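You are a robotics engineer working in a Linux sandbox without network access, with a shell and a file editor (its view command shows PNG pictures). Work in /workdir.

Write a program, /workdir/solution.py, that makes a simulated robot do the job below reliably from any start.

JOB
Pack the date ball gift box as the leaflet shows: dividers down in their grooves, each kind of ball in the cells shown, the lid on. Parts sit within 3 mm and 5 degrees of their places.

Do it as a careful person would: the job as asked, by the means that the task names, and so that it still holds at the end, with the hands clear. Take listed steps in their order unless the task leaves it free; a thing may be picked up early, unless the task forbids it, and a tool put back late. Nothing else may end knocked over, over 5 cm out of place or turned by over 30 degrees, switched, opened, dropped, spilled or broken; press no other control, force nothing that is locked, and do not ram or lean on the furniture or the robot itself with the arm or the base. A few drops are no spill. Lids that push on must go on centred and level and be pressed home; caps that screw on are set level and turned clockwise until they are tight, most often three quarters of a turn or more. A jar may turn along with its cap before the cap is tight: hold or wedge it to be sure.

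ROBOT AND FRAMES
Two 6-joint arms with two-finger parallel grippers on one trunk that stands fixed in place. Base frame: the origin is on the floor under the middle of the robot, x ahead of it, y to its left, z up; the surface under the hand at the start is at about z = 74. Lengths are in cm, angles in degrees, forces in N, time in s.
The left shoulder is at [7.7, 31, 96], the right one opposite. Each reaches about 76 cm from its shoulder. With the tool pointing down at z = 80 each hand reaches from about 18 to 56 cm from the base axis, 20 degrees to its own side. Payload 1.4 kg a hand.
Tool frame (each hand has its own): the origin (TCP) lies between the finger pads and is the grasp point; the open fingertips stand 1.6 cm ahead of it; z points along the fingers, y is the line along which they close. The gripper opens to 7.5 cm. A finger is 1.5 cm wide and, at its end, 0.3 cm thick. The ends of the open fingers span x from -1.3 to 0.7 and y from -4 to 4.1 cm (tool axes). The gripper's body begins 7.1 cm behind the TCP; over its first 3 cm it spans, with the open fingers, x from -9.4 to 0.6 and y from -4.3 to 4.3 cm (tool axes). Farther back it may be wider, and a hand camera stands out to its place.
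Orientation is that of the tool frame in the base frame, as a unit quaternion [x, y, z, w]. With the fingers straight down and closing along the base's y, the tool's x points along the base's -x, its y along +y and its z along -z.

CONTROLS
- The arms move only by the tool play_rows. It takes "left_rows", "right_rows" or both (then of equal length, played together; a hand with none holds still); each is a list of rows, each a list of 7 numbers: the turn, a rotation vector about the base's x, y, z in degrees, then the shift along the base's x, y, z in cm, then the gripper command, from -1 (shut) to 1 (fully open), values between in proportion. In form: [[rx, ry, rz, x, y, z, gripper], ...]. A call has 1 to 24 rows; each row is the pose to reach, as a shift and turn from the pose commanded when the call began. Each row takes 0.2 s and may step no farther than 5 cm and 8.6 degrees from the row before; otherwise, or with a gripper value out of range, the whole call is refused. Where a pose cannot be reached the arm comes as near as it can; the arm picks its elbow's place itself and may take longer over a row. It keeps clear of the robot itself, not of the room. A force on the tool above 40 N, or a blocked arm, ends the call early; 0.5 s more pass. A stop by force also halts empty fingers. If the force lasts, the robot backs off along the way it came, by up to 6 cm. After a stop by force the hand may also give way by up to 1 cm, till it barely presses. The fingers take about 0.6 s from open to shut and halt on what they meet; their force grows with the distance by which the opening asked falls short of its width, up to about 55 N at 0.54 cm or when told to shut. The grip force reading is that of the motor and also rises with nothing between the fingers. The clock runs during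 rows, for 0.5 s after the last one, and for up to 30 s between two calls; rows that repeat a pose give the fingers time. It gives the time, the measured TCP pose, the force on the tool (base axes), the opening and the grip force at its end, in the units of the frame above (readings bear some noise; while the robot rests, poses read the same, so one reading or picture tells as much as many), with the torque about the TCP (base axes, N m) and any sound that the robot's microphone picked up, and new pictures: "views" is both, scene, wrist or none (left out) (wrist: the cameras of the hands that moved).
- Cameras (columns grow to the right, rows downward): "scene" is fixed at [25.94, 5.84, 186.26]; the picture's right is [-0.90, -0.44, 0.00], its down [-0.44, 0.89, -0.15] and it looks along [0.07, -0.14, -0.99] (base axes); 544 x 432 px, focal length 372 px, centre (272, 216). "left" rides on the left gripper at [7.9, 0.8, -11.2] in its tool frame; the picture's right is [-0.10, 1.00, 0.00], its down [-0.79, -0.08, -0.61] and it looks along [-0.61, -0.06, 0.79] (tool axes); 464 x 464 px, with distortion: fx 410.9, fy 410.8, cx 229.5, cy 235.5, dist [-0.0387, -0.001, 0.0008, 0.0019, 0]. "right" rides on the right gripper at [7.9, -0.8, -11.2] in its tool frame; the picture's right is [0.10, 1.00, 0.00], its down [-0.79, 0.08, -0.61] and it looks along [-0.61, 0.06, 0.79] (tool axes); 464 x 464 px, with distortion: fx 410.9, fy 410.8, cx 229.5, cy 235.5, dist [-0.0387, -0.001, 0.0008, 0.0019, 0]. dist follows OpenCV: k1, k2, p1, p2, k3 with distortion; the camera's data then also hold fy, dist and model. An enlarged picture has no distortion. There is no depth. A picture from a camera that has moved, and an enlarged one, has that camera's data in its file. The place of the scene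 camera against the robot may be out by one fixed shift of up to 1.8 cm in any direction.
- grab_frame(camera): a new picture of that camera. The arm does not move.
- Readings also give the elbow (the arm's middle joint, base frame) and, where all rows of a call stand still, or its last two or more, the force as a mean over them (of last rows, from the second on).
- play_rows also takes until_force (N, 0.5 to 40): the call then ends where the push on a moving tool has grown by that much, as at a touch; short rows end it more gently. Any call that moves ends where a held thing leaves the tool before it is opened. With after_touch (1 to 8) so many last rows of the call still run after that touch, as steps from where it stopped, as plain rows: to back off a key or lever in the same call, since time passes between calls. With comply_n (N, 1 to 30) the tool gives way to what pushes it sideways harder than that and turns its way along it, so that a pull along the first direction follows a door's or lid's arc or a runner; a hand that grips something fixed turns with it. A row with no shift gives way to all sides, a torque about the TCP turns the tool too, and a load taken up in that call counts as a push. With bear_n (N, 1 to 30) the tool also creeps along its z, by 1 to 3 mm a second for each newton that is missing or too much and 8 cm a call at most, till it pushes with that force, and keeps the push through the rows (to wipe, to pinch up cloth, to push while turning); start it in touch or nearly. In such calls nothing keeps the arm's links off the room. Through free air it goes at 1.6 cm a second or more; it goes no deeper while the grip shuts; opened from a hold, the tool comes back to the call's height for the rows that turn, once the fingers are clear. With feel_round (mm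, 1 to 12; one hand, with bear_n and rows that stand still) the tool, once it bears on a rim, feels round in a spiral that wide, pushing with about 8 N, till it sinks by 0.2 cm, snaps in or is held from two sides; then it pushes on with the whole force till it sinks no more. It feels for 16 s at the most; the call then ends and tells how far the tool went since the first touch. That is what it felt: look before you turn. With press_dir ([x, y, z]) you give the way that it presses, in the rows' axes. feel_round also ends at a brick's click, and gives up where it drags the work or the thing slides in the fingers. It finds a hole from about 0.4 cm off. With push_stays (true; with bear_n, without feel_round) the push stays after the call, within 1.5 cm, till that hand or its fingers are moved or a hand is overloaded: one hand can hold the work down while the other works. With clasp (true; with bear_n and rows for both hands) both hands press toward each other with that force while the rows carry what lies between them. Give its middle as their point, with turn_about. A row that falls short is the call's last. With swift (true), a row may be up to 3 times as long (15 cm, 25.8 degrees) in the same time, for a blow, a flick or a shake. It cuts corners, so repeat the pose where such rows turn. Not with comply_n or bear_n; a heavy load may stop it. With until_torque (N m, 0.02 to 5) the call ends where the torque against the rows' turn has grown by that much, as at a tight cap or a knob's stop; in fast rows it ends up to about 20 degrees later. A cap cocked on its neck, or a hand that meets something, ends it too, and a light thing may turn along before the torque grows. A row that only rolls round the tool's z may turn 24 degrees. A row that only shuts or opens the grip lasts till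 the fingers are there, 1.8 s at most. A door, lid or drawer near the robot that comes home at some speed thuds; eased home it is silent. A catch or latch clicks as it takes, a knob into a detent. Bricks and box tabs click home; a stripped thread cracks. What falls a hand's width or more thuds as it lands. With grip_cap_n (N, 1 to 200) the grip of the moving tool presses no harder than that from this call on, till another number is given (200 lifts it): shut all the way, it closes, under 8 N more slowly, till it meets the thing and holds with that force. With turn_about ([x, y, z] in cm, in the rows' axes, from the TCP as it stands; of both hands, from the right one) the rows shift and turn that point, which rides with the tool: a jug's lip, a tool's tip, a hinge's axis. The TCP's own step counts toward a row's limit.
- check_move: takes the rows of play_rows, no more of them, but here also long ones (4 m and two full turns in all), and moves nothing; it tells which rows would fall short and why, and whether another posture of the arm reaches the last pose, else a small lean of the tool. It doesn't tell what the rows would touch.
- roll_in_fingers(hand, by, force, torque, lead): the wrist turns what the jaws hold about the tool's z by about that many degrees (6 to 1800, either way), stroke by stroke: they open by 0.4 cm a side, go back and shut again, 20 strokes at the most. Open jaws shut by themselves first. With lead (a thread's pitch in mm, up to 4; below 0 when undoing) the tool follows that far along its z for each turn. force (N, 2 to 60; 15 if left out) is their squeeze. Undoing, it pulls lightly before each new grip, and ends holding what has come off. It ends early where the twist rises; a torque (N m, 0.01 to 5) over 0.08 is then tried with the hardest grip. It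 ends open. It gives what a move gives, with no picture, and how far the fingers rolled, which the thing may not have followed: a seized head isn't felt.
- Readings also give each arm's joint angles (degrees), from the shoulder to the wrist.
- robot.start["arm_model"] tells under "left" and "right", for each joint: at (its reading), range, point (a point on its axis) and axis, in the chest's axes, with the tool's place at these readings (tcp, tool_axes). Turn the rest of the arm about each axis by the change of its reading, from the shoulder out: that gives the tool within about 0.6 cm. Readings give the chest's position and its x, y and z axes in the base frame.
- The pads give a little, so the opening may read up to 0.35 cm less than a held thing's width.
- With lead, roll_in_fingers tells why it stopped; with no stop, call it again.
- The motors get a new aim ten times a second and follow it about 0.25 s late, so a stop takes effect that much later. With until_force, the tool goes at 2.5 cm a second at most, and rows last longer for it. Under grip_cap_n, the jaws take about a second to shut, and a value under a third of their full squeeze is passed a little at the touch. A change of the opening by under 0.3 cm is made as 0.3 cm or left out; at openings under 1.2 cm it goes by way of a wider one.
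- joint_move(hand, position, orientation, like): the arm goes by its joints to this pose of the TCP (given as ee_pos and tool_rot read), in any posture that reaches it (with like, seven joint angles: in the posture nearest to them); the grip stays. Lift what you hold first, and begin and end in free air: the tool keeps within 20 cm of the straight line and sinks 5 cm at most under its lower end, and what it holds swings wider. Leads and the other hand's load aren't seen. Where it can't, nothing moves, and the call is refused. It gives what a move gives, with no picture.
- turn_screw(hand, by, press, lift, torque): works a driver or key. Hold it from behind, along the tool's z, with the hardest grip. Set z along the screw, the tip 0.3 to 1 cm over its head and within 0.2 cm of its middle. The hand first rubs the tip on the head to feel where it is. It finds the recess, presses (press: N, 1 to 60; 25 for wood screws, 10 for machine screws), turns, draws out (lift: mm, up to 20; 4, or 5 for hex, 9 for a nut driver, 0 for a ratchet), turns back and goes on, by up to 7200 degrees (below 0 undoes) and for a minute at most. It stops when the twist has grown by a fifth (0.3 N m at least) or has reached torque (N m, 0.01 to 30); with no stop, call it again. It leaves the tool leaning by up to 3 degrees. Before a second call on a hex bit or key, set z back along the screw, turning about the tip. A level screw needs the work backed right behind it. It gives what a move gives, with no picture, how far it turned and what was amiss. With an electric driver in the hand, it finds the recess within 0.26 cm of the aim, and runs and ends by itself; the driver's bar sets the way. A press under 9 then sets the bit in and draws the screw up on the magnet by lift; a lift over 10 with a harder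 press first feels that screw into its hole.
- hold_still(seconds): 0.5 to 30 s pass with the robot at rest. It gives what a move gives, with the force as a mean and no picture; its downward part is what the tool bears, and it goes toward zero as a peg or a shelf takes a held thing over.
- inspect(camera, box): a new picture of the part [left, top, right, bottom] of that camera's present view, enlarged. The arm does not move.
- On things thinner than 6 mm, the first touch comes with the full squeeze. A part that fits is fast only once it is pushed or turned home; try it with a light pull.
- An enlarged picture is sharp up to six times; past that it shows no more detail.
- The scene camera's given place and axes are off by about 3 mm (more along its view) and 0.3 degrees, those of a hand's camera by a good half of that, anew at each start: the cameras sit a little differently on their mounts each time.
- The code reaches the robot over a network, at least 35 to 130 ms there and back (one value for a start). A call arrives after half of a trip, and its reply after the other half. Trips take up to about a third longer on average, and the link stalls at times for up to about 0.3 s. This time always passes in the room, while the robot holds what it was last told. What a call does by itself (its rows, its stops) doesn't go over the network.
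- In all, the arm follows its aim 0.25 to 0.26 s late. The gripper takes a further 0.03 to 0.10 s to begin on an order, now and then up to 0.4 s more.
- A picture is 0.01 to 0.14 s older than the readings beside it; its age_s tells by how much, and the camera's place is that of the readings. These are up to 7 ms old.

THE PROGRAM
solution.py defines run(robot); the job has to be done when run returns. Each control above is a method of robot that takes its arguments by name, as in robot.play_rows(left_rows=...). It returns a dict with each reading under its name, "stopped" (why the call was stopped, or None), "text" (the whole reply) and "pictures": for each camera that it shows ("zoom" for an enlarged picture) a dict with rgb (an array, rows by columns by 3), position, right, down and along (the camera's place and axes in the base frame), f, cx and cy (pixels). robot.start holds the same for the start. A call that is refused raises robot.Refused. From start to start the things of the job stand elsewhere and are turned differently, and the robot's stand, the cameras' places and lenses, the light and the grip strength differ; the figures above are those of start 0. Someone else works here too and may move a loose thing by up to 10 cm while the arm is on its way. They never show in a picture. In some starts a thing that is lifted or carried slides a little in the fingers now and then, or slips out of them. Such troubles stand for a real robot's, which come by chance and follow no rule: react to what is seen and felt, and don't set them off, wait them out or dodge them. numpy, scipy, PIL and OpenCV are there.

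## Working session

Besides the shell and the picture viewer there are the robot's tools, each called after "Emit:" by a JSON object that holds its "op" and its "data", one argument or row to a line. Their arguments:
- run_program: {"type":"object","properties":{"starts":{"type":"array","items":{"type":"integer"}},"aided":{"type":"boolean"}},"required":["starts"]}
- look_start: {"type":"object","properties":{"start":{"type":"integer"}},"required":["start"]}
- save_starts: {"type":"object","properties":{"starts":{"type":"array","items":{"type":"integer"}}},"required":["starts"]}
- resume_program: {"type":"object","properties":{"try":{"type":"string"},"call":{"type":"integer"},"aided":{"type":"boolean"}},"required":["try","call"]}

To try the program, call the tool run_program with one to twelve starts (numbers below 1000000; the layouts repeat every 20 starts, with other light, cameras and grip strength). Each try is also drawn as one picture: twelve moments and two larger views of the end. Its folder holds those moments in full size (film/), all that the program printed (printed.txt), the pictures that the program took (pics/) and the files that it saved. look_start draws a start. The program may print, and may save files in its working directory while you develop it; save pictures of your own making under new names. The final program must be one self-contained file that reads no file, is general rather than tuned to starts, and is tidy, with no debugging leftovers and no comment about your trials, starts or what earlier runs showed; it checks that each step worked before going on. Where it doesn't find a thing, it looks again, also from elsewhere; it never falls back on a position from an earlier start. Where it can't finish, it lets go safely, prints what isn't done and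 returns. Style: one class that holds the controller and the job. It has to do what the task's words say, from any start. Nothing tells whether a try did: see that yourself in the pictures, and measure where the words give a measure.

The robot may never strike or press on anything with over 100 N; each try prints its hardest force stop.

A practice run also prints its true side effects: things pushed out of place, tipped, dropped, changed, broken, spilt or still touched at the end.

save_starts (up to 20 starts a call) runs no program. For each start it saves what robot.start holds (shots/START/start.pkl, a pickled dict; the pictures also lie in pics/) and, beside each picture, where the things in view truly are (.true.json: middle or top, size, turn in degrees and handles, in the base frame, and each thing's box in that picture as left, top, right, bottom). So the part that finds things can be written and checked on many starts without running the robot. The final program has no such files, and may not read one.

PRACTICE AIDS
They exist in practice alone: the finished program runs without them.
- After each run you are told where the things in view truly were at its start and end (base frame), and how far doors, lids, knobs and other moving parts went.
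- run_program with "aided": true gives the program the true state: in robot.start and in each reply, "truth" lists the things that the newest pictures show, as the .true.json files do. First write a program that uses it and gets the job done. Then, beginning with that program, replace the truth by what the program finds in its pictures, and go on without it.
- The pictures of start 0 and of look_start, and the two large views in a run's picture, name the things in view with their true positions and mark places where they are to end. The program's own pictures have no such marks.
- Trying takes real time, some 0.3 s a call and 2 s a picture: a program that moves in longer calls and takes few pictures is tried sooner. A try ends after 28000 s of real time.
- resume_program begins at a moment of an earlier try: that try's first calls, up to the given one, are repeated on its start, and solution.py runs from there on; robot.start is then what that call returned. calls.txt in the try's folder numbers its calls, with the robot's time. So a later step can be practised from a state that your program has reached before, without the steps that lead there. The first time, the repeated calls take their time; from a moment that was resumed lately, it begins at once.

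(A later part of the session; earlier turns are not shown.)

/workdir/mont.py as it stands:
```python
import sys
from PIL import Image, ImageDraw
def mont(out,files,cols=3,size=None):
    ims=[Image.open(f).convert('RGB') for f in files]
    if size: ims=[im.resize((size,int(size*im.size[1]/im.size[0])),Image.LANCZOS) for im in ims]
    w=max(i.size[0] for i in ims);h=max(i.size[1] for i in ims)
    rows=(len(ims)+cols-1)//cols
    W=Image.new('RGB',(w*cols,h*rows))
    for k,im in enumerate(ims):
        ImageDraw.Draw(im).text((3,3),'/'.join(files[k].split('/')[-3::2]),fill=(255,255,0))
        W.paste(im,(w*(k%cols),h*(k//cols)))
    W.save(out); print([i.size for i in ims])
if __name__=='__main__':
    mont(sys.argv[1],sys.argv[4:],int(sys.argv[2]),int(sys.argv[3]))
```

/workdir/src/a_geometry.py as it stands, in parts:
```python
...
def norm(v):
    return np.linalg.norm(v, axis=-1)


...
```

View /workdir/v/endleft.png

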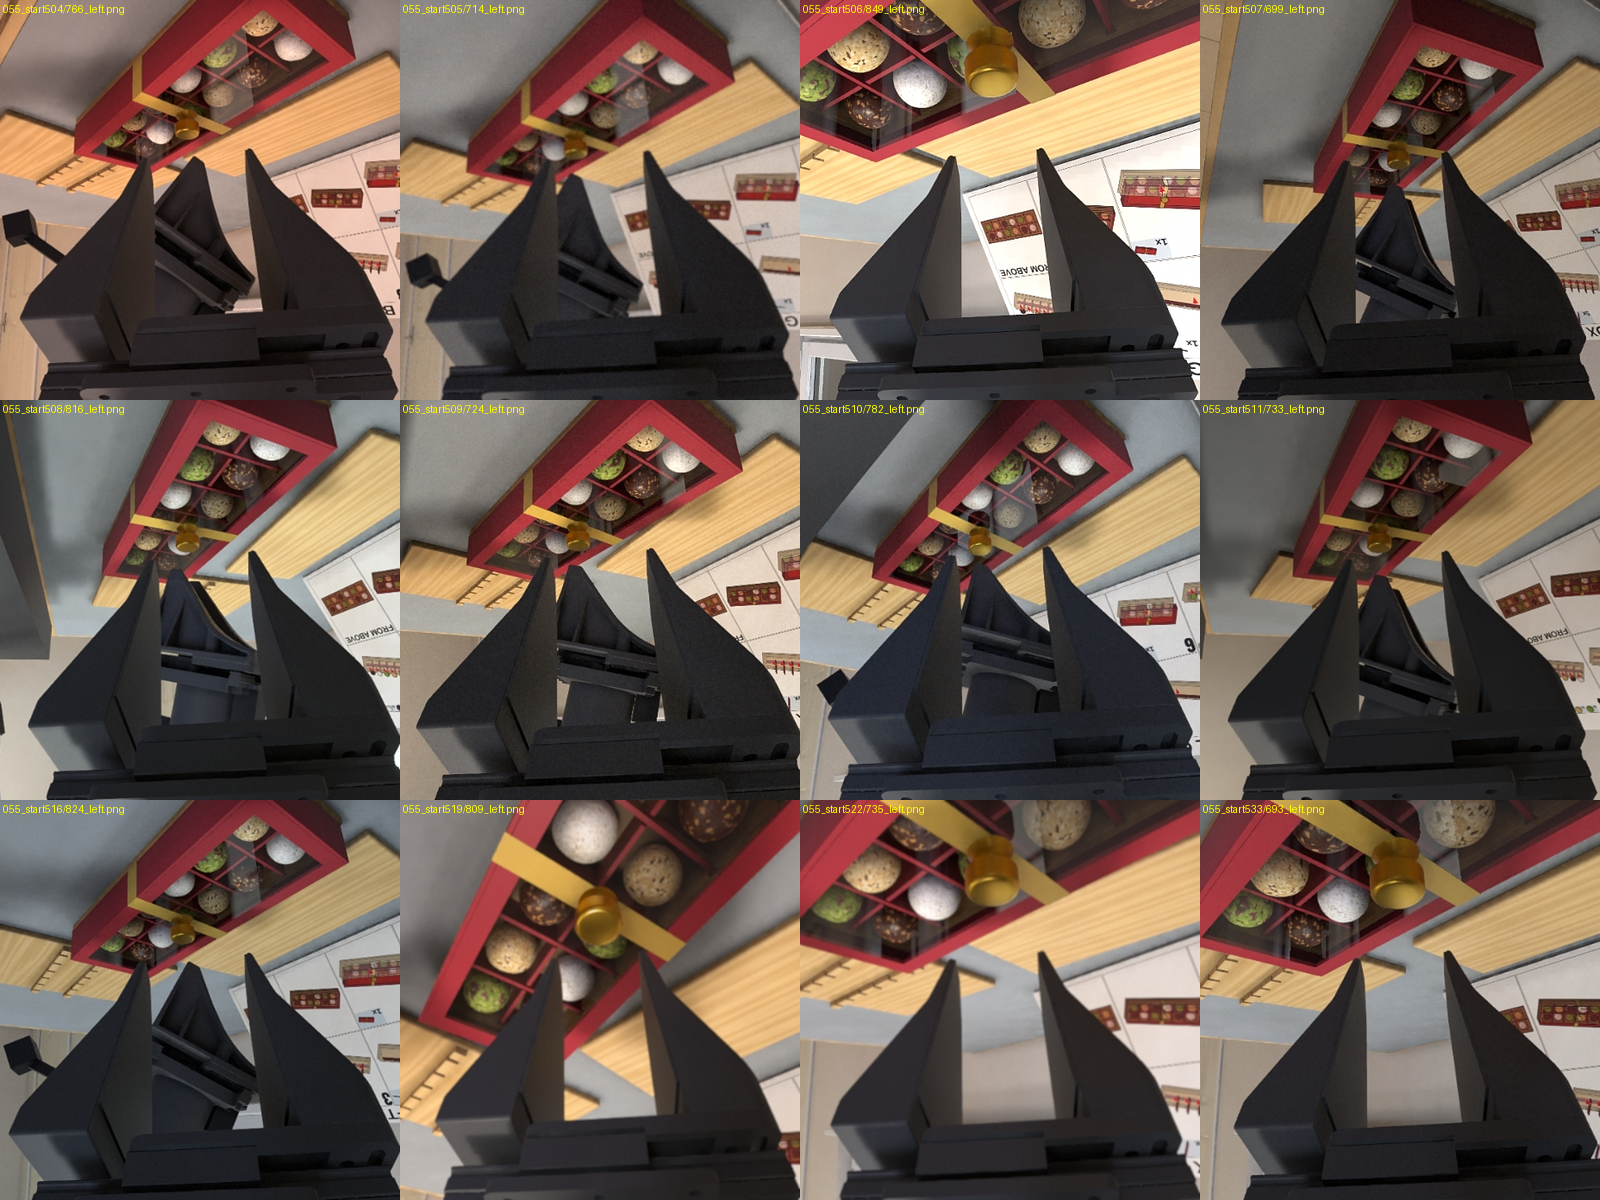

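View /workdir/v/endright.png

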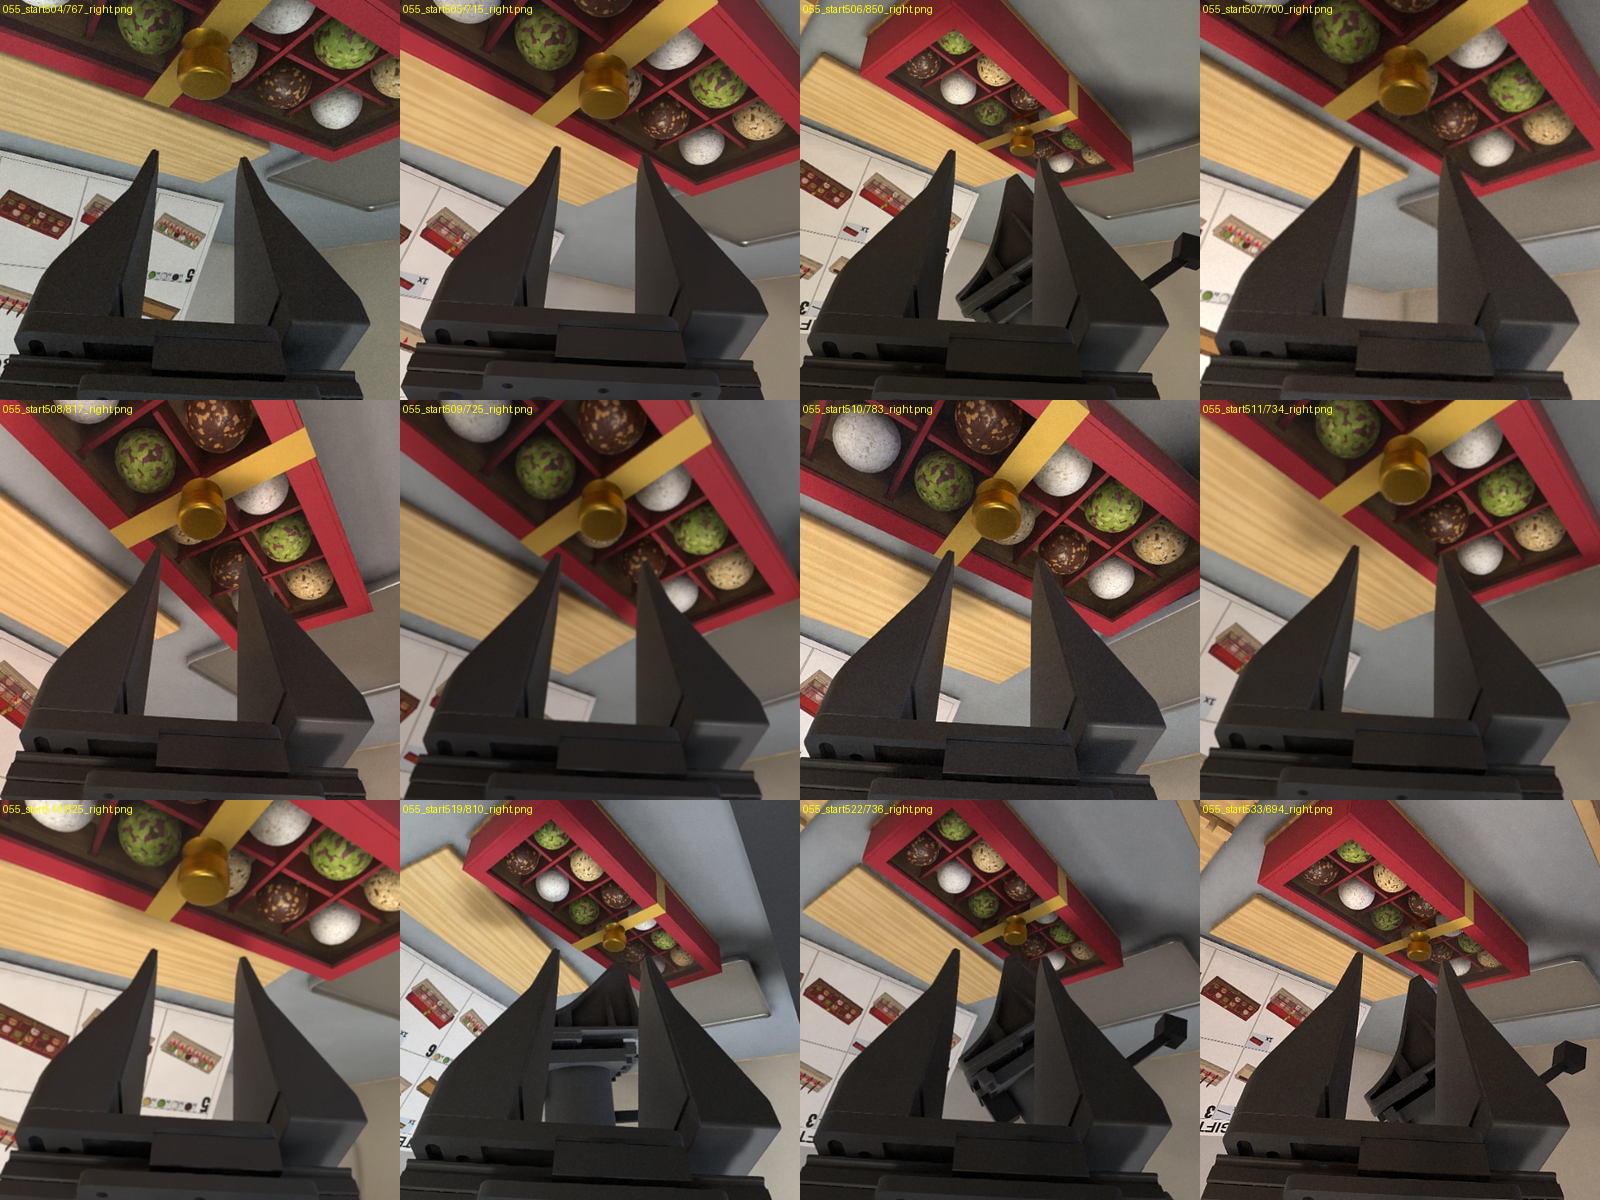

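```bash
cd /workdir && cat > an56.py <<'EOF'
import numpy as np
R={
504:"40.4 -10.4 -87|40.4 -10.4 93;40.9 -19.6 3;40.6 -15.0 3;40.4 -10.4 3;40.2 -5.8 3;40.0 -1.2 3|0 37.9 -8.1;1 43.3 -21.9;2 42.4 -7.8;3 38.6 -22.1;0 42.1 1.2;1 38.1 -12.8;2 38.3 -17.2;3 37.8 -3.5;0 42.5 -17.8",
505:"38.8 -5.4 -89|38.8 -5.4 91;38.9 -14.6 1;38.8 -10.0 1;38.7 -5.4 1;38.7 -0.8 1;38.6 3.8 1|0 41.1 -12.3;1 36.5 -7.9;2 40.9 -2.9;3 36.5 -17.0;0 36.4 -3.1;1 40.9 1.6;2 36.5 -12.2;3 36.5 1.3;0 41.0 6.2",
506:"39.7 4.6 -96|39.7 4.6 84;38.9 -4.6 -6;39.3 0.0 -6;39.8 4.6 -6;40.2 9.2 -6;40.6 13.8 -6|0 37.5 7.2;1 40.8 -6.9;2 42.2 6.7;3 38.1 11.7;0 43.2 15.8;1 42.8 11.3;2 38.4 16.4;3 41.8 2.1;0 41.5 -2.4",
507:"37.0 0.5 -85|36.9 0.5 95;37.7 -8.7 5;37.3 -4.1 6;37.0 0.5 5;36.5 5.1 5;36.1 9.7 5|0 34.3 2.6;1 34.8 -1.9;2 33.6 11.8;3 35.7 -11.1;0 39.8 -6.1;1 38.6 7.6;2 35.1 -6.5;3 34.0 7.3;0 38.1 12.4",
508:"31.5 -3.6 -97|31.5 -3.6 83;30.4 -12.8 -7;30.9 -8.2 -7;31.6 -3.7 -7;32.1 0.9 -7;32.7 5.5 -7|0 29.4 -1.0;1 28.9 -5.6;2 28.4 -10.2;3 27.7 -14.8;0 32.9 -10.7;1 32.2 -15.3;2 30.6 8.2;3 30.1 3.5;0 35.2 7.6",
509:"33.5 -9.9 -99|33.4 -9.9 81;32.0 -19.0 -9;32.8 -14.4 -9;33.4 -9.9 -9;34.2 -5.3 -8;34.9 -0.8 -9|0 31.6 -7.2;1 30.8 -11.6;2 30.0 -16.4;3 29.4 -20.7;0 34.7 -17.1;1 33.9 -21.7;2 33.0 1.7;3 32.2 -2.6;0 37.4 1.2",
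510:"31.4 -11.7 -85|31.4 -11.7 95;32.3 -20.8 5;31.8 -16.2 5;31.4 -11.7 6;31.0 -7.0 5;30.5 -2.5 5|0 34.4 -18.3;1 29.4 -14.1;2 28.2 -0.5;3 30.0 -23.4;0 28.8 -9.4;1 33.1 -4.6;2 33.4 -9.2;3 28.5 -5.1;0 32.6 0.0",
511:"34.0 -6.3 -92|33.9 -6.3 88;33.6 -15.5 -2;33.7 -10.8 -2;33.9 -6.2 -2;34.1 -1.7 -2;34.3 2.9 -2|0 35.9 -13.3;1 36.5 0.4;2 36.2 -4.1;3 32.1 0.7;0 36.6 5.2;1 35.8 -17.8;2 31.5 -13.2;3 31.1 -17.6;0 31.7 -3.8",
516:"44.9 -14.8 -92|44.9 -14.8 88;44.5 -24.0 -2;44.7 -19.4 -2;44.8 -14.8 -2;45.0 -10.1 -2;45.3 -5.6 -2|0 42.5 -12.3;1 42.4 -16.8;2 42.9 -3.1;3 42.6 -7.8;0 46.9 -21.8;1 46.6 -26.1;2 42.3 -21.5;3 42.2 -26.0;0 47.5 -3.3",
519:"31.0 6.4 -83|31.0 6.4 97;32.1 -2.8 8;31.5 1.8 7;31.0 6.3 8;30.4 10.9 7;29.8 15.5 8|0 34.3 -0.3;1 29.2 3.9;2 29.6 -0.8;3 30.3 -5.4;0 28.4 8.4;1 34.6 -4.6;2 33.0 8.9;3 27.8 13.0;0 31.9 18.1",
522:"37.3 0.5 -93|37.3 0.6 87;36.9 -8.6 -3;37.0 -4.1 -3;37.3 0.6 -3;37.5 5.1 -3;37.7 9.7 -3|0 39.3 -6.6;1 40.0 7.3;2 34.6 -6.2;3 34.4 -10.7;0 35.0 3.1;1 34.9 -1.5;2 35.4 12.0;3 35.5 7.5;0 40.1 11.9",
533:"41.3 -2.0 -90|41.3 -2.0 90;41.3 -11.2 1;41.4 -6.6 0;41.3 -2.0 0;41.4 2.6 0;41.4 7.2 0|0 43.5 -8.9;1 43.6 -13.4;2 38.9 9.6;3 38.9 -13.3;0 38.9 0.5;1 39.0 -4.1;2 43.5 0.3;3 43.7 -4.3;0 43.6 9.6",
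}
KEY=[0,1,2,3,0,1,2,3,0,1,2,3]
C=np.array([(x,y) for x in (2.3,-2.3) for y in 4.6*np.arange(2.5,-3,-1)])
alld=[]
for s,t in R.items():
    b,d,l=t.split('|'); b=np.array(b.split(),float)
    d=np.array([x.split() for x in d.split(';')],float); l=np.array([x.split() for x in l.split(';')],float)
    v=np.polyfit(np.arange(5),d[1:,:2],1)[0]; yaw=np.arctan2(v[1],v[0])-np.pi/2
    c=(b[:2]+d[0,:2]+d[1:,:2].sum(0))/7
    M=np.array([[np.cos(yaw),-np.sin(yaw)],[np.sin(yaw),np.cos(yaw)]])
    dd=(d[:,:2]-b[:2])@M-np.array([(0,0)]+[(0,4.6*k) for k in range(-2,3)])
    p=(l[:,1:]-c)@M; k=np.linalg.norm(p[:,None]-C,axis=2).argmin(1); e=p-C[k]
    alld+=list(np.linalg.norm(e,axis=1))
    print(s,'div max %.2f'%np.linalg.norm(dd,axis=1).max(),'kinds ok',all(KEY[i]==int(j) for i,j in zip(k,l[:,0])),' '.join('%d:%.2f'%(i,x) for i,x in zip(k,np.linalg.norm(e,axis=1))))
a=np.array(alld); print(len(a),a.mean(),(a>0.3).sum(),(a>0.25).sum(),a.max())
EOF
python3 an56.py
```

```text
504 div max 0.06 kinds ok True 8:0.16 5:0.13 2:0.28 11:0.12 0:0.06 9:0.13 10:0.25 7:0.12 4:0.82
505 div max 0.10 kinds ok True 4:0.07 9:0.17 2:0.21 11:0.15 8:0.04 1:0.08 10:0.15 7:0.22 0:0.14
506 div max 0.10 kinds ok True 8:0.19 5:0.23 2:0.05 7:0.02 0:0.10 1:0.13 6:0.18 3:0.02 4:0.14
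507 div max 0.11 kinds ok True 8:0.14 9:0.10 6:0.06 11:0.09 4:0.08 1:0.03 10:0.15 7:0.13 0:0.27
508 div max 0.14 kinds ok True 8:0.15 9:0.07 10:0.02 11:0.11 4:0.09 5:0.17 6:0.17 7:0.02 0:0.14
509 div max 0.10 kinds ok True 8:0.08 9:0.20 10:0.12 11:0.19 4:0.06 5:0.10 6:0.13 7:0.13 0:0.15
510 div max 0.13 kinds ok True 4:0.05 9:0.10 6:0.20 11:0.22 8:0.21 1:0.08 2:0.09 7:0.10 0:0.01
511 div max 0.15 kinds ok True 4:0.07 1:0.13 2:0.12 7:0.20 0:0.10 5:0.06 10:0.19 11:0.11 8:0.09
516 div max 0.14 kinds ok True 8:0.19 9:0.20 6:0.18 7:0.26 4:0.03 5:0.29 10:0.09 11:0.21 0:0.17
519 div max 0.10 kinds ok True 4:0.21 9:0.25 10:0.06 11:0.20 8:0.05 5:0.19 2:0.04 7:0.09 0:0.08
522 div max 0.10 kinds ok True 4:0.15 1:0.11 10:0.08 11:0.15 8:0.18 9:0.15 6:0.18 7:0.20 0:0.03
533 div max 0.12 kinds ok True 4:0.11 5:0.11 6:0.21 11:0.21 8:0.24 9:0.19 2:0.15 3:0.07 0:0.14
108 0.1397255905831927 1 6 0.8213434685786306
```

```bash
cd /workdir && cat src/g_balls.py
```

```text
    # ------------------------------------------------------------ balls

    def read_leaflet(self):
        """The leaflet stands behind the lid; its picture from above is low on the right."""
        for spot in ((14, -13, 9), (14, -4, 10), (14, -22, 10), (16, -13, 16), (14, 8, 10)):
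            self.face(self.right, self.lid.local[:3, 3] + spot, "leaflet", 30, 38)
            self.key = read_key(self.snap(self.right))
            if self.key:
                return
        raise RuntimeError("the leaflet could not be read")

    def room_at(self, points, over=False):
        """How far points are beside, or also over, the box, the lid and the leaflet's wedge behind the lid."""
        (u, v, w), (x, y, z) = (apply(inv(part.local), points).T for part in (self.box, self.lid))
        beside = np.maximum([abs(u) - 5.8, -x - 5.8], [abs(v) - 15, abs(y) - 15 - np.maximum(x - 3, 0)])
        return (np.maximum(beside, [w - RIM, z - LID_HEIGHT]) if over else beside).min(0)

    def loose(self):
        return [ball for ball in self.balls if ball.parent is None]

    def missing(self):
        """The kinds of which the key has more than are mapped."""
        return list(Counter(self.key) - Counter(ball.kind for ball in self.balls))

    def survey(self):
        """Map the balls that lie about, looking to the left of the box and then all round till none is missing."""
        self.balls, self.left.opening = list(self.packed.values()), max(self.left.opening, BALL_OPENING)
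        self.park(self.right)
        self.find(self.left, self.box)
        for spot in SURVEY_SPOTS:
            self.face(self.left, np.r_[self.box.local[:2, 3] + spot, BALL_Z], "box", 60, 40)
            view = self.snap(self.left)
            rims = spot_rims(view)
            self.rims = np.vstack([self.rims, rims[self.room_at(rims) > 4]])
            for seen in spot_balls(view):
                centre, as_knob = (at_height(view, project(view, seen)[0], z)[0] for z in (BALL_Z, BALL_Z + LID_HEIGHT))
                if self.room_at(centre) > 0 and self.room_at(as_knob) > -3:
                    self.balls = [ball for ball in self.balls if norm(pose_of(ball)[:3, 3] - centre) > 2.8]
                    self.balls.append(body("ball", ball_shape(), frame(centre), kind=kind_of(view, seen)))
            if not self.missing():
                return
        self.rescue()

    def rescue(self):
        """A missing ball may have fallen into a cell. If that is not one for its kind, it is lifted out."""
        self.find(self.left, self.box)
        view, cells = self.snap(self.left), [cell for cell in range(len(CELLS)) if cell not in self.packed]
        traces = {cell: trace([view], apply(self.box.local, CELLS[cell]), (0.7, 0.7, 0.15)) for cell in cells}
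        cell = max(cells, key=lambda cell: traces[cell][1][0])
        ball = body("ball", ball_shape(), frame(traces[cell][0]), kind=self.missing()[0])
        attach(ball, self.box, None)
        for _ in range(4):
            if not ((arm := self.gather(ball, cell, (-45, 45))) and self.clasp(arm, BALL_GRIP, 1.5, 3.45)):
                return
            if ball.kind == self.key[cell]:
                self.let_go(arm, ball, 0.5, self.box)
                return self.tend(arm, ball, cell)
            self.grip(arm, 3.75)
            self.sink(arm, -0.6 / forward(arm, arm.q)[1][5, SHOULDER])
            self.grip(arm, 0, grip_cap_n=BALL_GRIP)
            ball.local = frame(CELLS[cell])
            self.back_off(arm, 6)
            if self.holds(arm):
                ball.parent, ball.local = arm.hand, frame((0, 0, FINGER_TIP))
                self.lay_down(arm, ball, self.free_spot(arm))
                return self.survey()
            self.watch(arm, ball, True)

    def distrust(self, grasp):
        """A cost for each time that a grasp like this one has failed."""
        return 20 * sum(norm(step[:3]) < 35 and norm(step[3:]) < 3 for step in (gap(T, grasp) for T in self.failures))

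    def grasp_on(self, arm, centre, tilt):
        """The grasp on a ball with most room for the fingers and the sight, for the least turn; and what it costs."""
        others = np.array([ball.local[:3, 3] for ball in self.loose() if norm(ball.local[:3, 3] - centre) > 1])
        rims, options = self.rims[norm(self.rims - centre) < 5], []
        for turn_by in range(-90, 91, 15):
            grasp = holding(centre, BALL_IN_HAND, bearing(centre - arm.base) + turn_by, tilt)
            tips = (centre + np.outer((-2.6, -2, 2, 2.6), grasp[:3, 1]))[:, None]
            sight = np.linspace(centre - 0.5 * UP, (grasp @ arm.mount)[:3, 3], 20)
            rooms = (norm((tips - rims)[..., :2]) - 0.3, norm(tips - others.reshape(-1, 3)) - BALL_RADIUS,
                     self.room_at(apply(grasp, OPEN_FINGERS), True), self.room_at(sight, True))
            cramped = max(0, -min(body_gap(arm, read_pose(arm, raised(grasp, height))) for height in (0, 3)))
            cost = 0.15 * abs(turn_by) + 40 * sum(1 - room.min(initial=1) for room in rooms) + 15 * cramped
            options.append((cost + self.distrust(grasp), turn_by, grasp))
        return next((grasp, cost) for cost, turn_by, grasp in sorted(options, key=lambda option: option[0])
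                    if turn_by == 0 or self.miss(arm, grasp) < 0.3)

    def costs(self, arm, point, loose):
        """What each tilt costs an arm that holds a ball at this point, on the table or over the box."""
        costs = []
        for tilt in BALL_TILTS:
            straight = holding(point, BALL_IN_HAND, bearing(point - arm.base), tilt)
            grasp, cost = self.grasp_on(arm, point, tilt) if loose else (straight, self.distrust(straight))
            costs.append(cost + self.strain(arm, [grasp, raised(grasp, 3)], 85) + 0.4 * abs(tilt))
        return np.array(costs)

    def close_in(self, arm, ball, grasp):
        """Bring the open fingers round a ball, looking at it anew at each stop. Part of its outline may be hidden."""
        mapped, sightings, arm.opening = ball.local[:3, 3].copy(), [], BALL_OPENING
        for back in (8, 3.5, 0, 0, 0):
            goal = frame(ball.local[:3, 3] - mapped) @ grasp @ frame((0, 0, -back))
            if not sightings:
                arrived = self.travel(arm, goal, "box", 85)
            elif len(sightings) < 3:
                arrived = self.move(arm, goal)
            elif (np.abs(apply(inv(arm.hand.local), ball.local[:3, 3]) - BALL_IN_HAND) > 0.22).any():
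                arrived = self.nudge(arm, goal, BALL_IN_HAND[None], free=False)
            else:
                break
            view = self.snap(arm)
            seen = spot_balls(view, ball.local[:3, 3], 1.5 if sightings else 6)
            if not seen and (sightings or self.room_at(mapped) < 4):
                centre, match = trace([view], ball.local[:3, 3], (0.6, 0.6, 0.15) if sightings else (1.6, 1.6, 0.15))
                seen = [centre] if match[0] > 0.14 else []
            if not sightings:
                seen = [centre for centre in seen if kind_of(view, centre) == ball.kind and self.room_at(centre) > -1]
            if not (arrived and seen):
                self.back_off(arm)
                return False
            sightings.append((view.pose[:3, 3], min(seen, key=lambda centre: norm(centre - ball.local[:3, 3]))))
            ball.local[:3, 3] = pinpoint(np.r_[sightings[-1][1][:2], BALL_Z], (9, 9, 0.5), sightings)
        return True

    def take_ball(self, arm, ball, tilt):
        """Lift a ball with a light grip. A way that fails is noted, so that others are tried first."""
        grasp = self.grasp_on(arm, ball.local[:3, 3], tilt)[0]
        if self.close_in(arm, ball, grasp) and self.clasp(arm, BALL_GRIP, 2.85, 3.45):
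            spot = np.r_[apply(grasp, BALL_IN_HAND)[:2], ball.local[2, 3]]
            in_hand = apply(inv(arm.hand.local), ball.local[:3, 3]) * [1, 0, 1]
            ball.parent, ball.local = arm.hand, inv(holding((0, 0, 0), in_hand, 0, tilt))
            self.back_off(arm)
            if self.holds(arm):
                self.vacated.append(spot)
                return True
        self.failures.append(grasp)
        return False

    def lower_into(self, arm, part, cell, heading):
        """Bring a held ball, or the bare fingertips, over a cell till the tips are just clear of the dividers."""
        def entry():
            return frame((*CELLS[cell, :2], RIM + 0.2 - apply(inv(part.local), TIP_OUTLINE)[:, 2].min()), heading)
        for _ in range(2):
            if self.bring(arm, part, entry(), entry()[:3, 3], arm.side * np.array([70, 55, 40, 85])):
                if self.line_up(arm, part, entry(), (0.1, 0.1, 1)):
                    self.sink(arm, self.landing(arm, part, entry())[0])
                    return self.holds(arm)
            if not self.holds(arm):
                return False
        self.failures.append(self.box.local @ entry() @ inv(part.local))
        return False

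    def place_ball(self, arm, ball, tilt, cell):
        """Carry a ball over its cell and let it drop in. If the hand cannot get there, the ball is laid back."""
        if arm is self.right or self.right.site != "watch":
            self.park(self.other(arm))
        if not self.take_ball(arm, ball, tilt):
            return False
        heading = bearing(apply(self.box.local, CELLS[cell]) - arm.base) - yaw_of(self.box.local)
        if not self.lower_into(arm, ball, cell, heading):
            return self.holds(arm) and self.lay_down(arm, ball, self.vacated[-1])
        self.let_go(arm, ball, 0.55, self.box)
        return self.tend(arm, ball, cell)

    def tend(self, arm, ball, cell):
        """Look whether a ball lies in its cell. If it has rolled aside, ease it back to the middle."""
        for tries_left in range(5, -1, -1):
            if arm:
                ball.local = frame(CELLS[cell])
                if not (self.watch(arm, ball, True) and ball.share > 0.45):
                    return False
            if not tries_left or norm((ball.local[:3, 3] - CELLS[cell])[:2]) < 0.25:
                break
            if arm := self.gather(ball, cell, range(-90, 90, 15)):
                self.let_go(arm, ball, 0.5, self.box)
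        self.packed[cell] = ball
        self.balls = self.loose() + list(self.packed.values())
        return True

    def gather(self, ball, cell, headings):
        """Close the fingertips round a cell's middle, along the way that its ball lies off. Gives the arm used."""
        off, options = (ball.local[:3, 3] - CELLS[cell])[:2], []
        for arm, heading, tilt in product(self.arms, headings, BALL_TILTS):
            entry, hold = frame((*CELLS[cell, :2], RIM + 0.2), heading), holding((0, 0, 0), lowest_tip(tilt), 0, tilt)
            grasp = self.box.local @ entry @ hold
            cost = self.strain(arm, [grasp, raised(grasp, 3)], 85) + self.distrust(grasp)
            askew = wrap(heading + yaw_of(self.box.local) - bearing(self.box.local[:3, 3] - arm.base))
            cost += 0.4 * abs(tilt) + 0.2 * abs(askew) + 100 * abs(off @ entry[:2, 0])
            options.append((cost, arm, entry, hold))
        _, arm, entry, hold = min(options, key=lambda option: option[0])
        self.grip(arm, 2 * (abs(off @ entry[:2, 1]) + BALL_RADIUS + 0.15))
        tips = body("fingertips", ball_shape(), inv(hold), arm.hand)
        if self.lower_into(arm, tips, cell, yaw_of(entry)):
            self.grip(arm, CAGE_OPENING, grip_cap_n=BALL_GRIP)
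            return arm

    def free_spot(self, arm):
        """Of the spots where balls have lain, the one that suits this arm best."""
        def crowding(spot):
            return sum(max(0, 4.5 - norm(ball.local[:3, 3] - spot)) for ball in self.loose())
        return min(self.vacated, key=lambda spot: self.costs(arm, spot, True).min() + 100 * crowding(spot))

    def lay_down(self, arm, ball, spot):
        tilt = BALL_TILTS[self.costs(arm, spot, True).argmin()]
        goal = self.grasp_on(arm, spot + 0.15 * UP, tilt)[0] @ frame(BALL_IN_HAND - ball.local[:3, 3])
        self.park(self.other(arm))
        self.travel(arm, raised(goal, 1.5), "box", goal[2, 3] + 7)
        if not self.holds(arm):
            return False
        self.move(arm, goal, free=False)
        self.let_go(arm, ball, 0.8, None)
        return True

    def best_relay(self, kind):
        """The cost, ball, tilt and spot with which the left hand best lays a ball of this kind out for the right."""
        spot, balls = self.free_spot(self.right), [ball for ball in self.loose() if ball.kind == kind]
        costs = np.array([self.costs(self.left, ball.local[:3, 3], True) for ball in balls])
        costs += self.costs(self.left, spot, True)
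        return costs.min(), balls[costs.min(1).argmin()], BALL_TILTS[costs.min(0).argmin()], spot

    def relay(self, ball, tilt, spot):
        self.park(self.right)
        return self.take_ball(self.left, ball, tilt) and self.lay_down(self.left, ball, spot)

    def fill_cell(self, cells):
        """Go for one of these cells with the ball, hand and tilt that suit best. Tells whether that went well."""
        options = []
        for arm in self.arms:
            there = {cell: self.costs(arm, apply(self.box.local, CELLS[cell] + UP), False) for cell in cells}
            for ball in self.loose():
                if fitting := [cell for cell in cells if self.key[cell] == ball.kind]:
                    here = self.costs(arm, ball.local[:3, 3], True)
                    far = 0.3 * norm(ball.local[:3, 3] - self.right.base)
                    options += [(cost + far, cost, arm, ball, tilt, cell) for cell in fitting
                                for cost, tilt in zip(np.maximum(here, there[cell]), BALL_TILTS)]
        if not options:
            return False
        _, cost, arm, ball, tilt, cell = min(options, key=lambda option: option[0])
        if cost > 50 and self.vacated:
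            detour, *relay = self.best_relay(ball.kind)
            if detour < cost - 5:
                return self.relay(*relay)
        return self.place_ball(arm, ball, tilt, cell)

    def fill_row(self, row):
        for _ in range(20):
            if not (cells := [cell for cell in row if cell not in self.packed]):
                return
            if not self.fill_cell(cells):
                self.survey()
        raise RuntimeError("not all balls could be found and taken")

    # ------------------------------------------------------------ the whole job

    def prepare(self):
        """Find out how the cameras sit on the hands, where the box and the lid are, and what the leaflet shows."""
        for arm in self.arms:
            self.park(arm)
            arm.hand.mount = frame(-fingertip_shift([arm.lens, self.snap(arm)])) @ arm.mount
        self.find(self.right, self.box)
        self.lid.local[:2, 3] = self.box.local[:2, 3] + (16, 0)
        self.rack.local[:2, 3] = self.box.local[:2, 3] + (0, -22)
        self.find(self.right, self.lid)
        self.read_leaflet()
        self.park(self.right)
        self.find(self.left, self.box)

    def withdraw(self):
        """Lay down what a hand still holds where it was taken, and clear both hands away."""
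        for arm in sorted(self.arms, key=lambda one: one.pickup is not None):
            if arm.pickup is not None and arm.opening == 0 and self.holds(arm):
                if norm(gap(arm.pickup, arm.hand.local)[3:]) > 2.5:
                    self.travel(arm, raised(arm.pickup, 3), arm.site)
                    self.move(arm, raised(arm.pickup, 0.2), free=False)
                self.grip(arm, arm.hand.width + 1)
            self.park(arm)

    def pack(self):
        steps = [("looking the things over", self.prepare),
                 *((f"divider {k + 1}", partial(self.set_divider, k)) for k in range(6)),
                 ("finding the balls", self.survey),
                 ("the far row of balls", partial(self.fill_row, range(6))),
                 ("the near row of balls", partial(self.fill_row, range(6, 12))),
                 ("the lid", self.close_lid)]
        try:
            while steps:
                steps[0][1]()
                steps.pop(0)
        except Exception as trouble:
            print(f"Stopped: {trouble}. Not done: {', '.join(name for name, _ in steps)}.")
        with suppress(RuntimeError, self.robot.Refused):
            self.withdraw()


def run(robot):
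    Packer(robot).pack()
```

```bash
cd /workdir && sed -n 1,12p runs/055_start504/calls.txt | cut -c1-200; wc -l runs/055_start504/calls.txt; ls runs/055_start504/pics | grep png | tr '\n' ' ' | cut -c1-6000
```

```text
1 2.5 s play_rows
2 2.5 s grab_frame
3 7.4 s play_rows
4 7.5 s grab_frame
5 12.7 s play_rows
6 12.8 s grab_frame
7 16.8 s play_rows
8 16.8 s grab_frame
9 20.1 s play_rows
10 20.1 s grab_frame
11 24.1 s play_rows
12 24.2 s grab_frame
713 runs/055_start504/calls.txt
000_left.png 000_right.png 000_scene.png 002_left.png 005_right.png 008_right.png 010_right.png 013_right.png 015_right.png 018_right.png 024_left.png 026_right.png 029_right.png 031_right.png 034_right.png 037_right.png 049_left.png 050_right.png 051_zoom.png 059_right.png 060_zoom.png 063_right.png 064_zoom.png 067_right.png 068_zoom.png 071_right.png 072_zoom.png 077_left.png 078_right.png 081_right.png 083_right.png 085_right.png 089_right.png 092_right.png 099_left.png 100_right.png 101_zoom.png 107_right.png 108_zoom.png 111_right.png 112_zoom.png 120_right.png 121_zoom.png 125_right.png 126_zoom.png 128_right.png 129_zoom.png 133_right.png 134_zoom.png 138_left.png 139_right.png 142_right.png 144_right.png 146_right.png 152_left.png 153_right.png 154_zoom.png 161_right.png 162_zoom.png 170_right.png 171_zoom.png 175_right.png 176_zoom.png 179_right.png 180_zoom.png 184_left.png 185_right.png 188_right.png 190_right.png 192_right.png 195_right.png 201_left.png 202_right.png 203_zoom.png 208_right.png 209_zoom.png 212_right.png 213_zoom.png 216_right.png 217_zoom.png 222_left.png 223_right.png 225_right.png 227_right.png 229_right.png 235_left.png 236_right.png 237_zoom.png 239_right.png 240_zoom.png 242_right.png 243_zoom.png 247_right.png 248_zoom.png 250_right.png 251_zoom.png 255_left.png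 256_right.png 258_right.png 260_right.png 263_right.png 268_left.png 269_right.png 270_zoom.png 273_right.png 274_zoom.png 278_right.png 279_zoom.png 282_right.png 283_zoom.png 285_right.png 286_zoom.png 290_left.png 291_right.png 296_left.png 298_left.png 300_left.png 304_left.png 306_left.png 308_left.png 314_right.png 315_left.png 316_zoom.png 321_left.png 322_zoom.png 326_left.png 327_zoom.png 330_left.png 332_left.png 334_left.png 337_left.png 342_right.png 343_left.png 344_zoom.png 350_left.png 351_zoom.png 355_left.png 356_zoom.png 358_left.png 360_left.png 362_left.png 366_left.png 371_right.png 372_left.png 373_zoom.png 375_left.png 376_zoom.png 380_left.png 381_zoom.png 384_left.png 386_left.png 388_left.png 393_right.png 394_left.png 395_zoom.png 403_left.png 404_zoom.png 409_left.png 410_zoom.png 412_left.png 414_left.png 416_left.png 422_right.png 423_left.png 424_zoom.png 429_left.png 430_zoom.png 434_left.png 435_zoom.png 438_left.png 440_left.png 443_left.png 454_right.png 457_right.png 459_right.png 465_left.png 466_right.png 467_zoom.png 473_right.png 474_zoom.png 477_right.png 478_zoom.png 483_right.png 484_zoom.png 488_left.png 490_left.png 492_left.png 495_left.png 501_right.png 502_left.png 503_zoom.png 515_left.png 516_zoom.png 518_left.png 519_zoom.png 525_left.png 526_zoom.png 528_left.png 530_left.png 532_left.png 537_right.png 538_left.png 539_zoom.png 544_left.png 545_zoom.png 549_left.png 550_zoom.png 557_left.png 558_right.png 559_zoom.png 565_right.png 566_zoom.png 569_right.png 570_zoom.png 575_right.png 576_zoom.png 581_left.png 583_left.png 585_left.png 590_right.png 591_left.png 592_zoom.png 594_left.png 595_zoom.png 599_left.png 600_zoom.png 602_left.png 604_left.png 607_left.png 613_right.png 614_left.png 615_zoom.png 619_left.png 620_zoom.png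 625_left.png 626_zoom.png 628_left.png 630_left.png 632_left.png 638_right.png 639_left.png 640_zoom.png 643_left.png 644_zoom.png 648_left.png 649_zoom.png 652_left.png 654_left.png 656_left.png 658_left.png 660_left.png 672_right.png 674_right.png 676_right.png 679_right.png 682_right.png 688_left.png 689_right.png 690_zoom.png 692_right.png 693_zoom.png 698_right.png 699_zoom.png 702_left.png 703_right.png 704_zoom.png 709_right.png 710_zoom.png 715_right.png 716_zoom.png 720_right.png 722_right.png 724_right.png 727_right.png 733_left.png 735_right.png 736_zoom.png 747_right.png 748_zoom.png 751_right.png 752_zoom.png 754_right.png 755_zoom.png 758_right.png 759_zoom.png 761_right.png 762_zoom.png 766_left.png 767_right.png 
```

```bash
cd /workdir && cat src/f_job.py
```

```text
    # ------------------------------------------------------------ setting a part into or onto the box

    def offset(self, part, place):
        """How far the key points of a part are from where this place on the box has them, in the place's axes."""
        return apply(inv(self.box.local @ place) @ pose_of(part), part.shape.ends) - part.shape.ends

    def watch(self, arm, part, coarse=False):
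        """Both cameras look at the box and at the part that the hand holds over it."""
        has_edges, ends = len(part.shape.points) > 0, apply(pose_of(part), part.shape.ends)
        views = [self.snap(arm), self.zoom(self.other(arm), ends, 3.5 if has_edges else 9)]
        reaches = (1.6, 1.0, 0.5, 0.25, 0.15) if coarse else (0.6, 0.3, 0.15)
        if has_edges:
            return self.settle(views, self.with_load(self.box) + [part], reaches, 0.4) and part.share > 0.4
        if not self.settle(views, self.with_load(self.box), reaches, 0.45):
            return False
        if part.kind is not None:
            reach = (0.8, 0.8, 0.15) if part.parent is self.box else 0.8 if coarse else 0.4
            centre, match = trace(views, ends[0], reach)
            part.share = match.sum()
            if match[0] > 0.15 or part.parent is self.box:
                part.local[:3, 3] = apply(inv(pose_of(part.parent)), centre)
        return True

    def station(self, arm, over, target, bearings):
        """Bring the other hand to where it sees a point of the box from the side, clear of the arm's pose over it."""
        watcher, stands = self.other(arm), ((35, 36), (42, 38), (35, 42), (42, 46), (50, 42))
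        angles = [(yaw_of(self.box.local) + a, rise, far) for a in bearings for rise, far in stands]
        others = [raised(self.box.local @ over, height) for height in (-1, 7)]
        goal = self.outlook(watcher, apply(self.box.local, target), angles, others)
        if norm(gap(watcher.hand.local, goal)[3:]) > 1.5:
            self.travel(watcher, goal, "watch")

    def bring(self, arm, part, entry, target, bearings):
        """Carry a part over its entry, till both cameras have it and the box in sight."""
        watcher = self.other(arm)
        for attempt in range(4):
            over, order = entry @ inv(part.local), np.roll(bearings, -attempt)
            if attempt:
                self.park(arm)
                self.find(watcher, self.box)
                watcher.biases.pop("watch", None)
            if watcher.site == "watch":
                self.station(arm, over, target, order)
            elif watcher.site != "park":
                self.park(watcher)
            before = self.box.local
            self.travel(arm, raised(before @ over, 7 if part is self.lid else 2.5), "box", (before @ over)[2, 3] + 4)
            if watcher.site != "watch":
                self.station(arm, over, target, order)
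            if not self.holds(arm):
                return False
            if self.recognise(watcher, self.box) and norm(gap(before, self.box.local)[3:]) < 1.5:
                if part is self.lid:
                    self.move(arm, raised(self.box.local @ over, 2.5))
                if self.watch(arm, part, True):
                    return True
        return False

    def holds(self, arm):
        return arm.hand.width > arm.least_width

    def landing(self, arm, part, entry):
        """The shoulder turn that lowers a held part to the height of entry, and its offsets from entry there."""
        before, hand = self.offset(part, entry), arm.hand.local
        arm.hand.local = moved(hand, forward(arm, arm.q)[1][:, SHOULDER])
        rate = self.offset(part, entry) - before
        arm.hand.local = hand
        angle = -before[:, 2].mean() / rate[:, 2].mean()
        return angle, before + angle * rate

    def line_up(self, arm, part, entry, tolerance):
        """Nudge a part till the shoulder alone would lower it into its entry. The last word is the cameras'."""
        seen = True
        for patience in range(24):
            error = np.abs(self.landing(arm, part, entry)[1]).max(0) / tolerance / (1 + 0.07 * patience)
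            if not (0.4 < self.offset(part, entry)[:, 2].mean() < 1.2 and error.max() < 1):
                swing_down = forward(arm, arm.q)[1][:, SHOULDER]
                goal = moved(self.box.local @ entry @ inv(part.local), swing_down * 0.75 / swing_down[5])
                seen = False
                if not self.nudge(arm, goal, apply(part.local, part.shape.ends), 0.5 if error[2] < 1 else 2):
                    break
            elif seen:
                return True
            elif not (seen := self.watch(arm, part)):
                break
        return False

    def enter(self, arm, part, entry, tolerance):
        """Line a part up just over its entry and lower it, again and again till all its ends are past the rim."""
        for _ in range(8):
            if not self.line_up(arm, part, entry, tolerance):
                return False
            per_cm, height = -1 / forward(arm, arm.q)[1][5, SHOULDER], np.inf
            while self.over_rim(part) < height - 0.1:
                height = self.over_rim(part)
                self.sink(arm, (height + 0.4) * per_cm)
                if not self.watch(arm, part):
                    return False
                if self.over_rim(part) < -0.15:
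                    return True
            rise = np.eye(6)[SHOULDER] * (0.75 - self.offset(part, entry)[:, 2].mean()) * per_cm
            self.drive(arm, [arm.q - rise * k / 3 for k in (1, 2, 3)], True)
            if not self.watch(arm, part):
                return False
        return False

    def over_rim(self, part):
        """How far the highest end of a part is above the rim."""
        return apply(pose_of(part), part.shape.ends)[:, 2].max() - self.box.local[2, 3] - RIM

    def press(self, arm, part, place):
        """Level a part and push it down, harder only where it sticks, till it is home. Then take the push off."""
        start = read_pose(arm, levelled(pose_of(part)) @ inv(part.local))
        force, way = 2, self.offset(part, place)[:, 2].mean()
        while force < 35:
            sunk = start[2, 3] - arm.read[2, 3]
            if not self.bear(arm, raised(start, -sunk - 0.4), force, pose_of(part)[:3, 3]):
                break
            if start[2, 3] - arm.read[2, 3] < sunk + 0.2:
                force += 3
            if start[2, 3] - arm.read[2, 3] > way - 0.3:
                if not self.watch(arm, part) or self.offset(part, place)[:, 2].max() < 0.12:
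                    break
        self.bear(arm, arm.read, 0, pose_of(part)[:3, 3])

    def back_off(self, arm, height=4.5):
        self.move(arm, raised(arm.hand.local, height))

    def clasp(self, arm, force, least, most):
        """Shut the fingers. If they meet nothing of a width between these, open them again and back off."""
        opening, arm.pickup, arm.least_width = arm.opening, arm.hand.local, 0.85 * least
        self.grip(arm, 0, grip_cap_n=force)
        if least < arm.hand.width < most:
            return True
        self.grip(arm, opening)
        self.back_off(arm)
        return False

    def let_go(self, arm, part, room, parent, slack=None):
        """Open the fingers and rise. Fingers that have wedged in a cell are eased first, or they would lift the box."""
        self.grip(arm, arm.hand.width + room)
        if arm.hand.width < arm.opening - 0.15:
            self.grip(arm, arm.hand.width - 0.25)
        attach(part, parent, slack)
        arm.pickup = None
        self.back_off(arm)

    def pinch(self, arm, part, grasp):
        """Take the lid by its knob, or a divider by its faces, which turn it into line with the pads."""
        arm.opening, parts = (4.4, [part]) if part is self.lid else (2.4, self.with_load(part.parent))
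        for step, height in enumerate((3.5, 0, 0, 0)):
            goal = raised((pose_of(part) if part is self.lid else levelled(pose_of(part), 0.4)) @ grasp, height)
            if step < 2:
                arrived = self.move(arm, goal)
            elif (np.abs(apply(inv(goal), arm.hand.local[:3, 3])) > (0.4, 0.12, 0.25)).any():
                arrived = self.nudge(arm, goal, np.zeros((1, 3)), free=False)
            else:
                break
            if not (arrived and self.settle([self.snap(arm)], parts, least=0.35) and part.share > 0.35):
                self.back_off(arm)
                return False
        if not self.clasp(arm, FULL_GRIP, *((1.5, 3) if part is self.lid else (0.1, 1))):
            return False
        if part is self.lid:
            attach(part, arm.hand, KNOB_SLACK)
        else:
            part.local = part.local @ frame(roll=-np.degrees(np.arcsin(pose_of(part)[2, 1])))
            attach(part, arm.hand, PINCHED_SLACK)
            held = inv(part.local)
            part.local = inv(tool_frame(held[:3, 3] * [1, 0, 1], 0, np.degrees(np.arctan2(held[0, 2], -held[2, 2]))))
        return True

    def fetch(self, arm, part, grasp, entry, target, bearings, tolerance):
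        """Take a divider or the lid and set it into its entry. One that slips away is sought and taken again."""
        origin = part.parent, part.local, part.slack
        for _ in range(8):
            if part.parent is not arm.hand:
                self.find(arm, part.parent or part)
                if not self.pinch(arm, part, grasp):
                    continue
                self.back_off(arm)
            if self.bring(arm, part, entry, target, bearings) and self.enter(arm, part, entry, tolerance):
                return
            if not self.holds(arm):
                if part is self.lid:
                    midway = (pose_of(part)[:2, 3] + origin[1][:2, 3]) / 2
                    origin = None, frame((*midway, TABLE_Z + 1.5)), FALLEN_SLACK
                (part.parent, part.local, part.slack), arm.pickup = origin, None
        raise RuntimeError(f"the {part.name} could not be {'set in' if part.parent is arm.hand else 'taken'}")

    def seat(self, arm, part, grasp, place):
        """Press a part home, let go and look whether it is down. If not, take it and press again."""
        for attempt in range(4):
            if attempt and not self.pinch(arm, part, grasp):
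                continue
            self.press(arm, part, place)
            self.let_go(arm, part, 1.1, self.box, GROOVED_SLACK)
            part.local[:2, 3] = place[:2, 3]
            views = [self.snap(one) for one in self.arms]
            seen = self.settle(views, self.with_load(self.box), (0.6, 0.3, 0.15), 0.45)
            if seen and part.share > 0.4 and self.offset(part, place)[:, 2].max() < 0.2:
                part.local, part.slack = place, SEATED_SLACK
                return
        raise RuntimeError(f"the {part.name} is not down in its place")

    def set_divider(self, k):
        arm, divider = self.right, self.dividers[k]
        place = frame((0, PITCH * (k - 3), FLOOR)) if k else frame((0, 0, FLOOR), 90)
        pitch = -np.degrees(CARD_HEAD_START / np.ptp(divider.shape.ends))
        entry = raised(place, CARD_HEIGHT) @ frame(yaw=-pitch * slant(arm, self.box.local @ place)[1], pitch=pitch)
        target, bearings = ((0, place[1, 3], 3.8), (-70, -55, -40)) if k else ((0, 4, 3.8), (-25, -40, -10, -55))
        grasps = [tip_frame((-PITCH / 2, 0, CARD_HEIGHT - 1.15), 0, tilt) for tilt in range(0, 36, 5)]
        costs = [self.strain(arm, [raised(self.box.local @ place @ grasp, h) for h in (2, 5)]) for grasp in grasps]
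        grasp = grasps[np.argmin(costs + 2.5 * np.arange(len(costs)))]
        self.fetch(arm, divider, grasp, entry, target, bearings, (0.08, 0.07, 0.15))
        self.seat(arm, divider, grasp, place)

    def close_lid(self):
        lid, knob, options = self.lid, np.array([0, 0, LID_HEIGHT + KNOB_HEIGHT - 0.55]), []
        for arm, tilt in product(self.arms, range(0, 36, 7)):
            heading = bearing(self.box.local[:3, 3] - arm.base) - yaw_of(self.box.local)
            grasp = holding(knob, KNOB_IN_HAND, heading, tilt)
            costs = [self.strain(arm, [raised(T @ grasp, h) for h in (0, 5)], bend)
                     for T, bend in ((lid.local, 55), (raised(self.box.local, RIM), 95))]
            options.append((sum(costs) + 0.5 * tilt, arm, grasp))
        _, arm, grasp = min(options, key=lambda option: option[0])
        pitch, roll = np.degrees(LID_HEAD_START / np.ptp(lid.shape.ends[:, :2], axis=0))
        entry = frame((0, 0, RIM + LID_HEAD_START / 2), 0, pitch, arm.side * roll)
        target, bearings = (0, -3 * arm.side, RIM), arm.side * np.array([45, 60, 30, 75])
        self.park(self.other(arm))
        self.fetch(arm, lid, grasp, entry, target, bearings, (0.1, 0.1, 0.2))
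        self.seat(arm, lid, grasp, frame((0, 0, FLOOR)))
```

```bash
cd /workdir && P=runs/055_start504/pics; python3 mont.py v/m.png 4 400 $P/410_zoom.png $P/435_zoom.png $P/465_left.png $P/483_right.png $P/484_zoom.png $P/501_right.png $P/537_right.png $P/575_right.png $P/590_right.png $P/688_left.png $P/715_right.png $P/733_left.png
```

```text
[(400, 400), (400, 400), (400, 400), (400, 400), (400, 400), (400, 400), (400, 400), (400, 400), (400, 400), (400, 400), (400, 400), (400, 400)]
```

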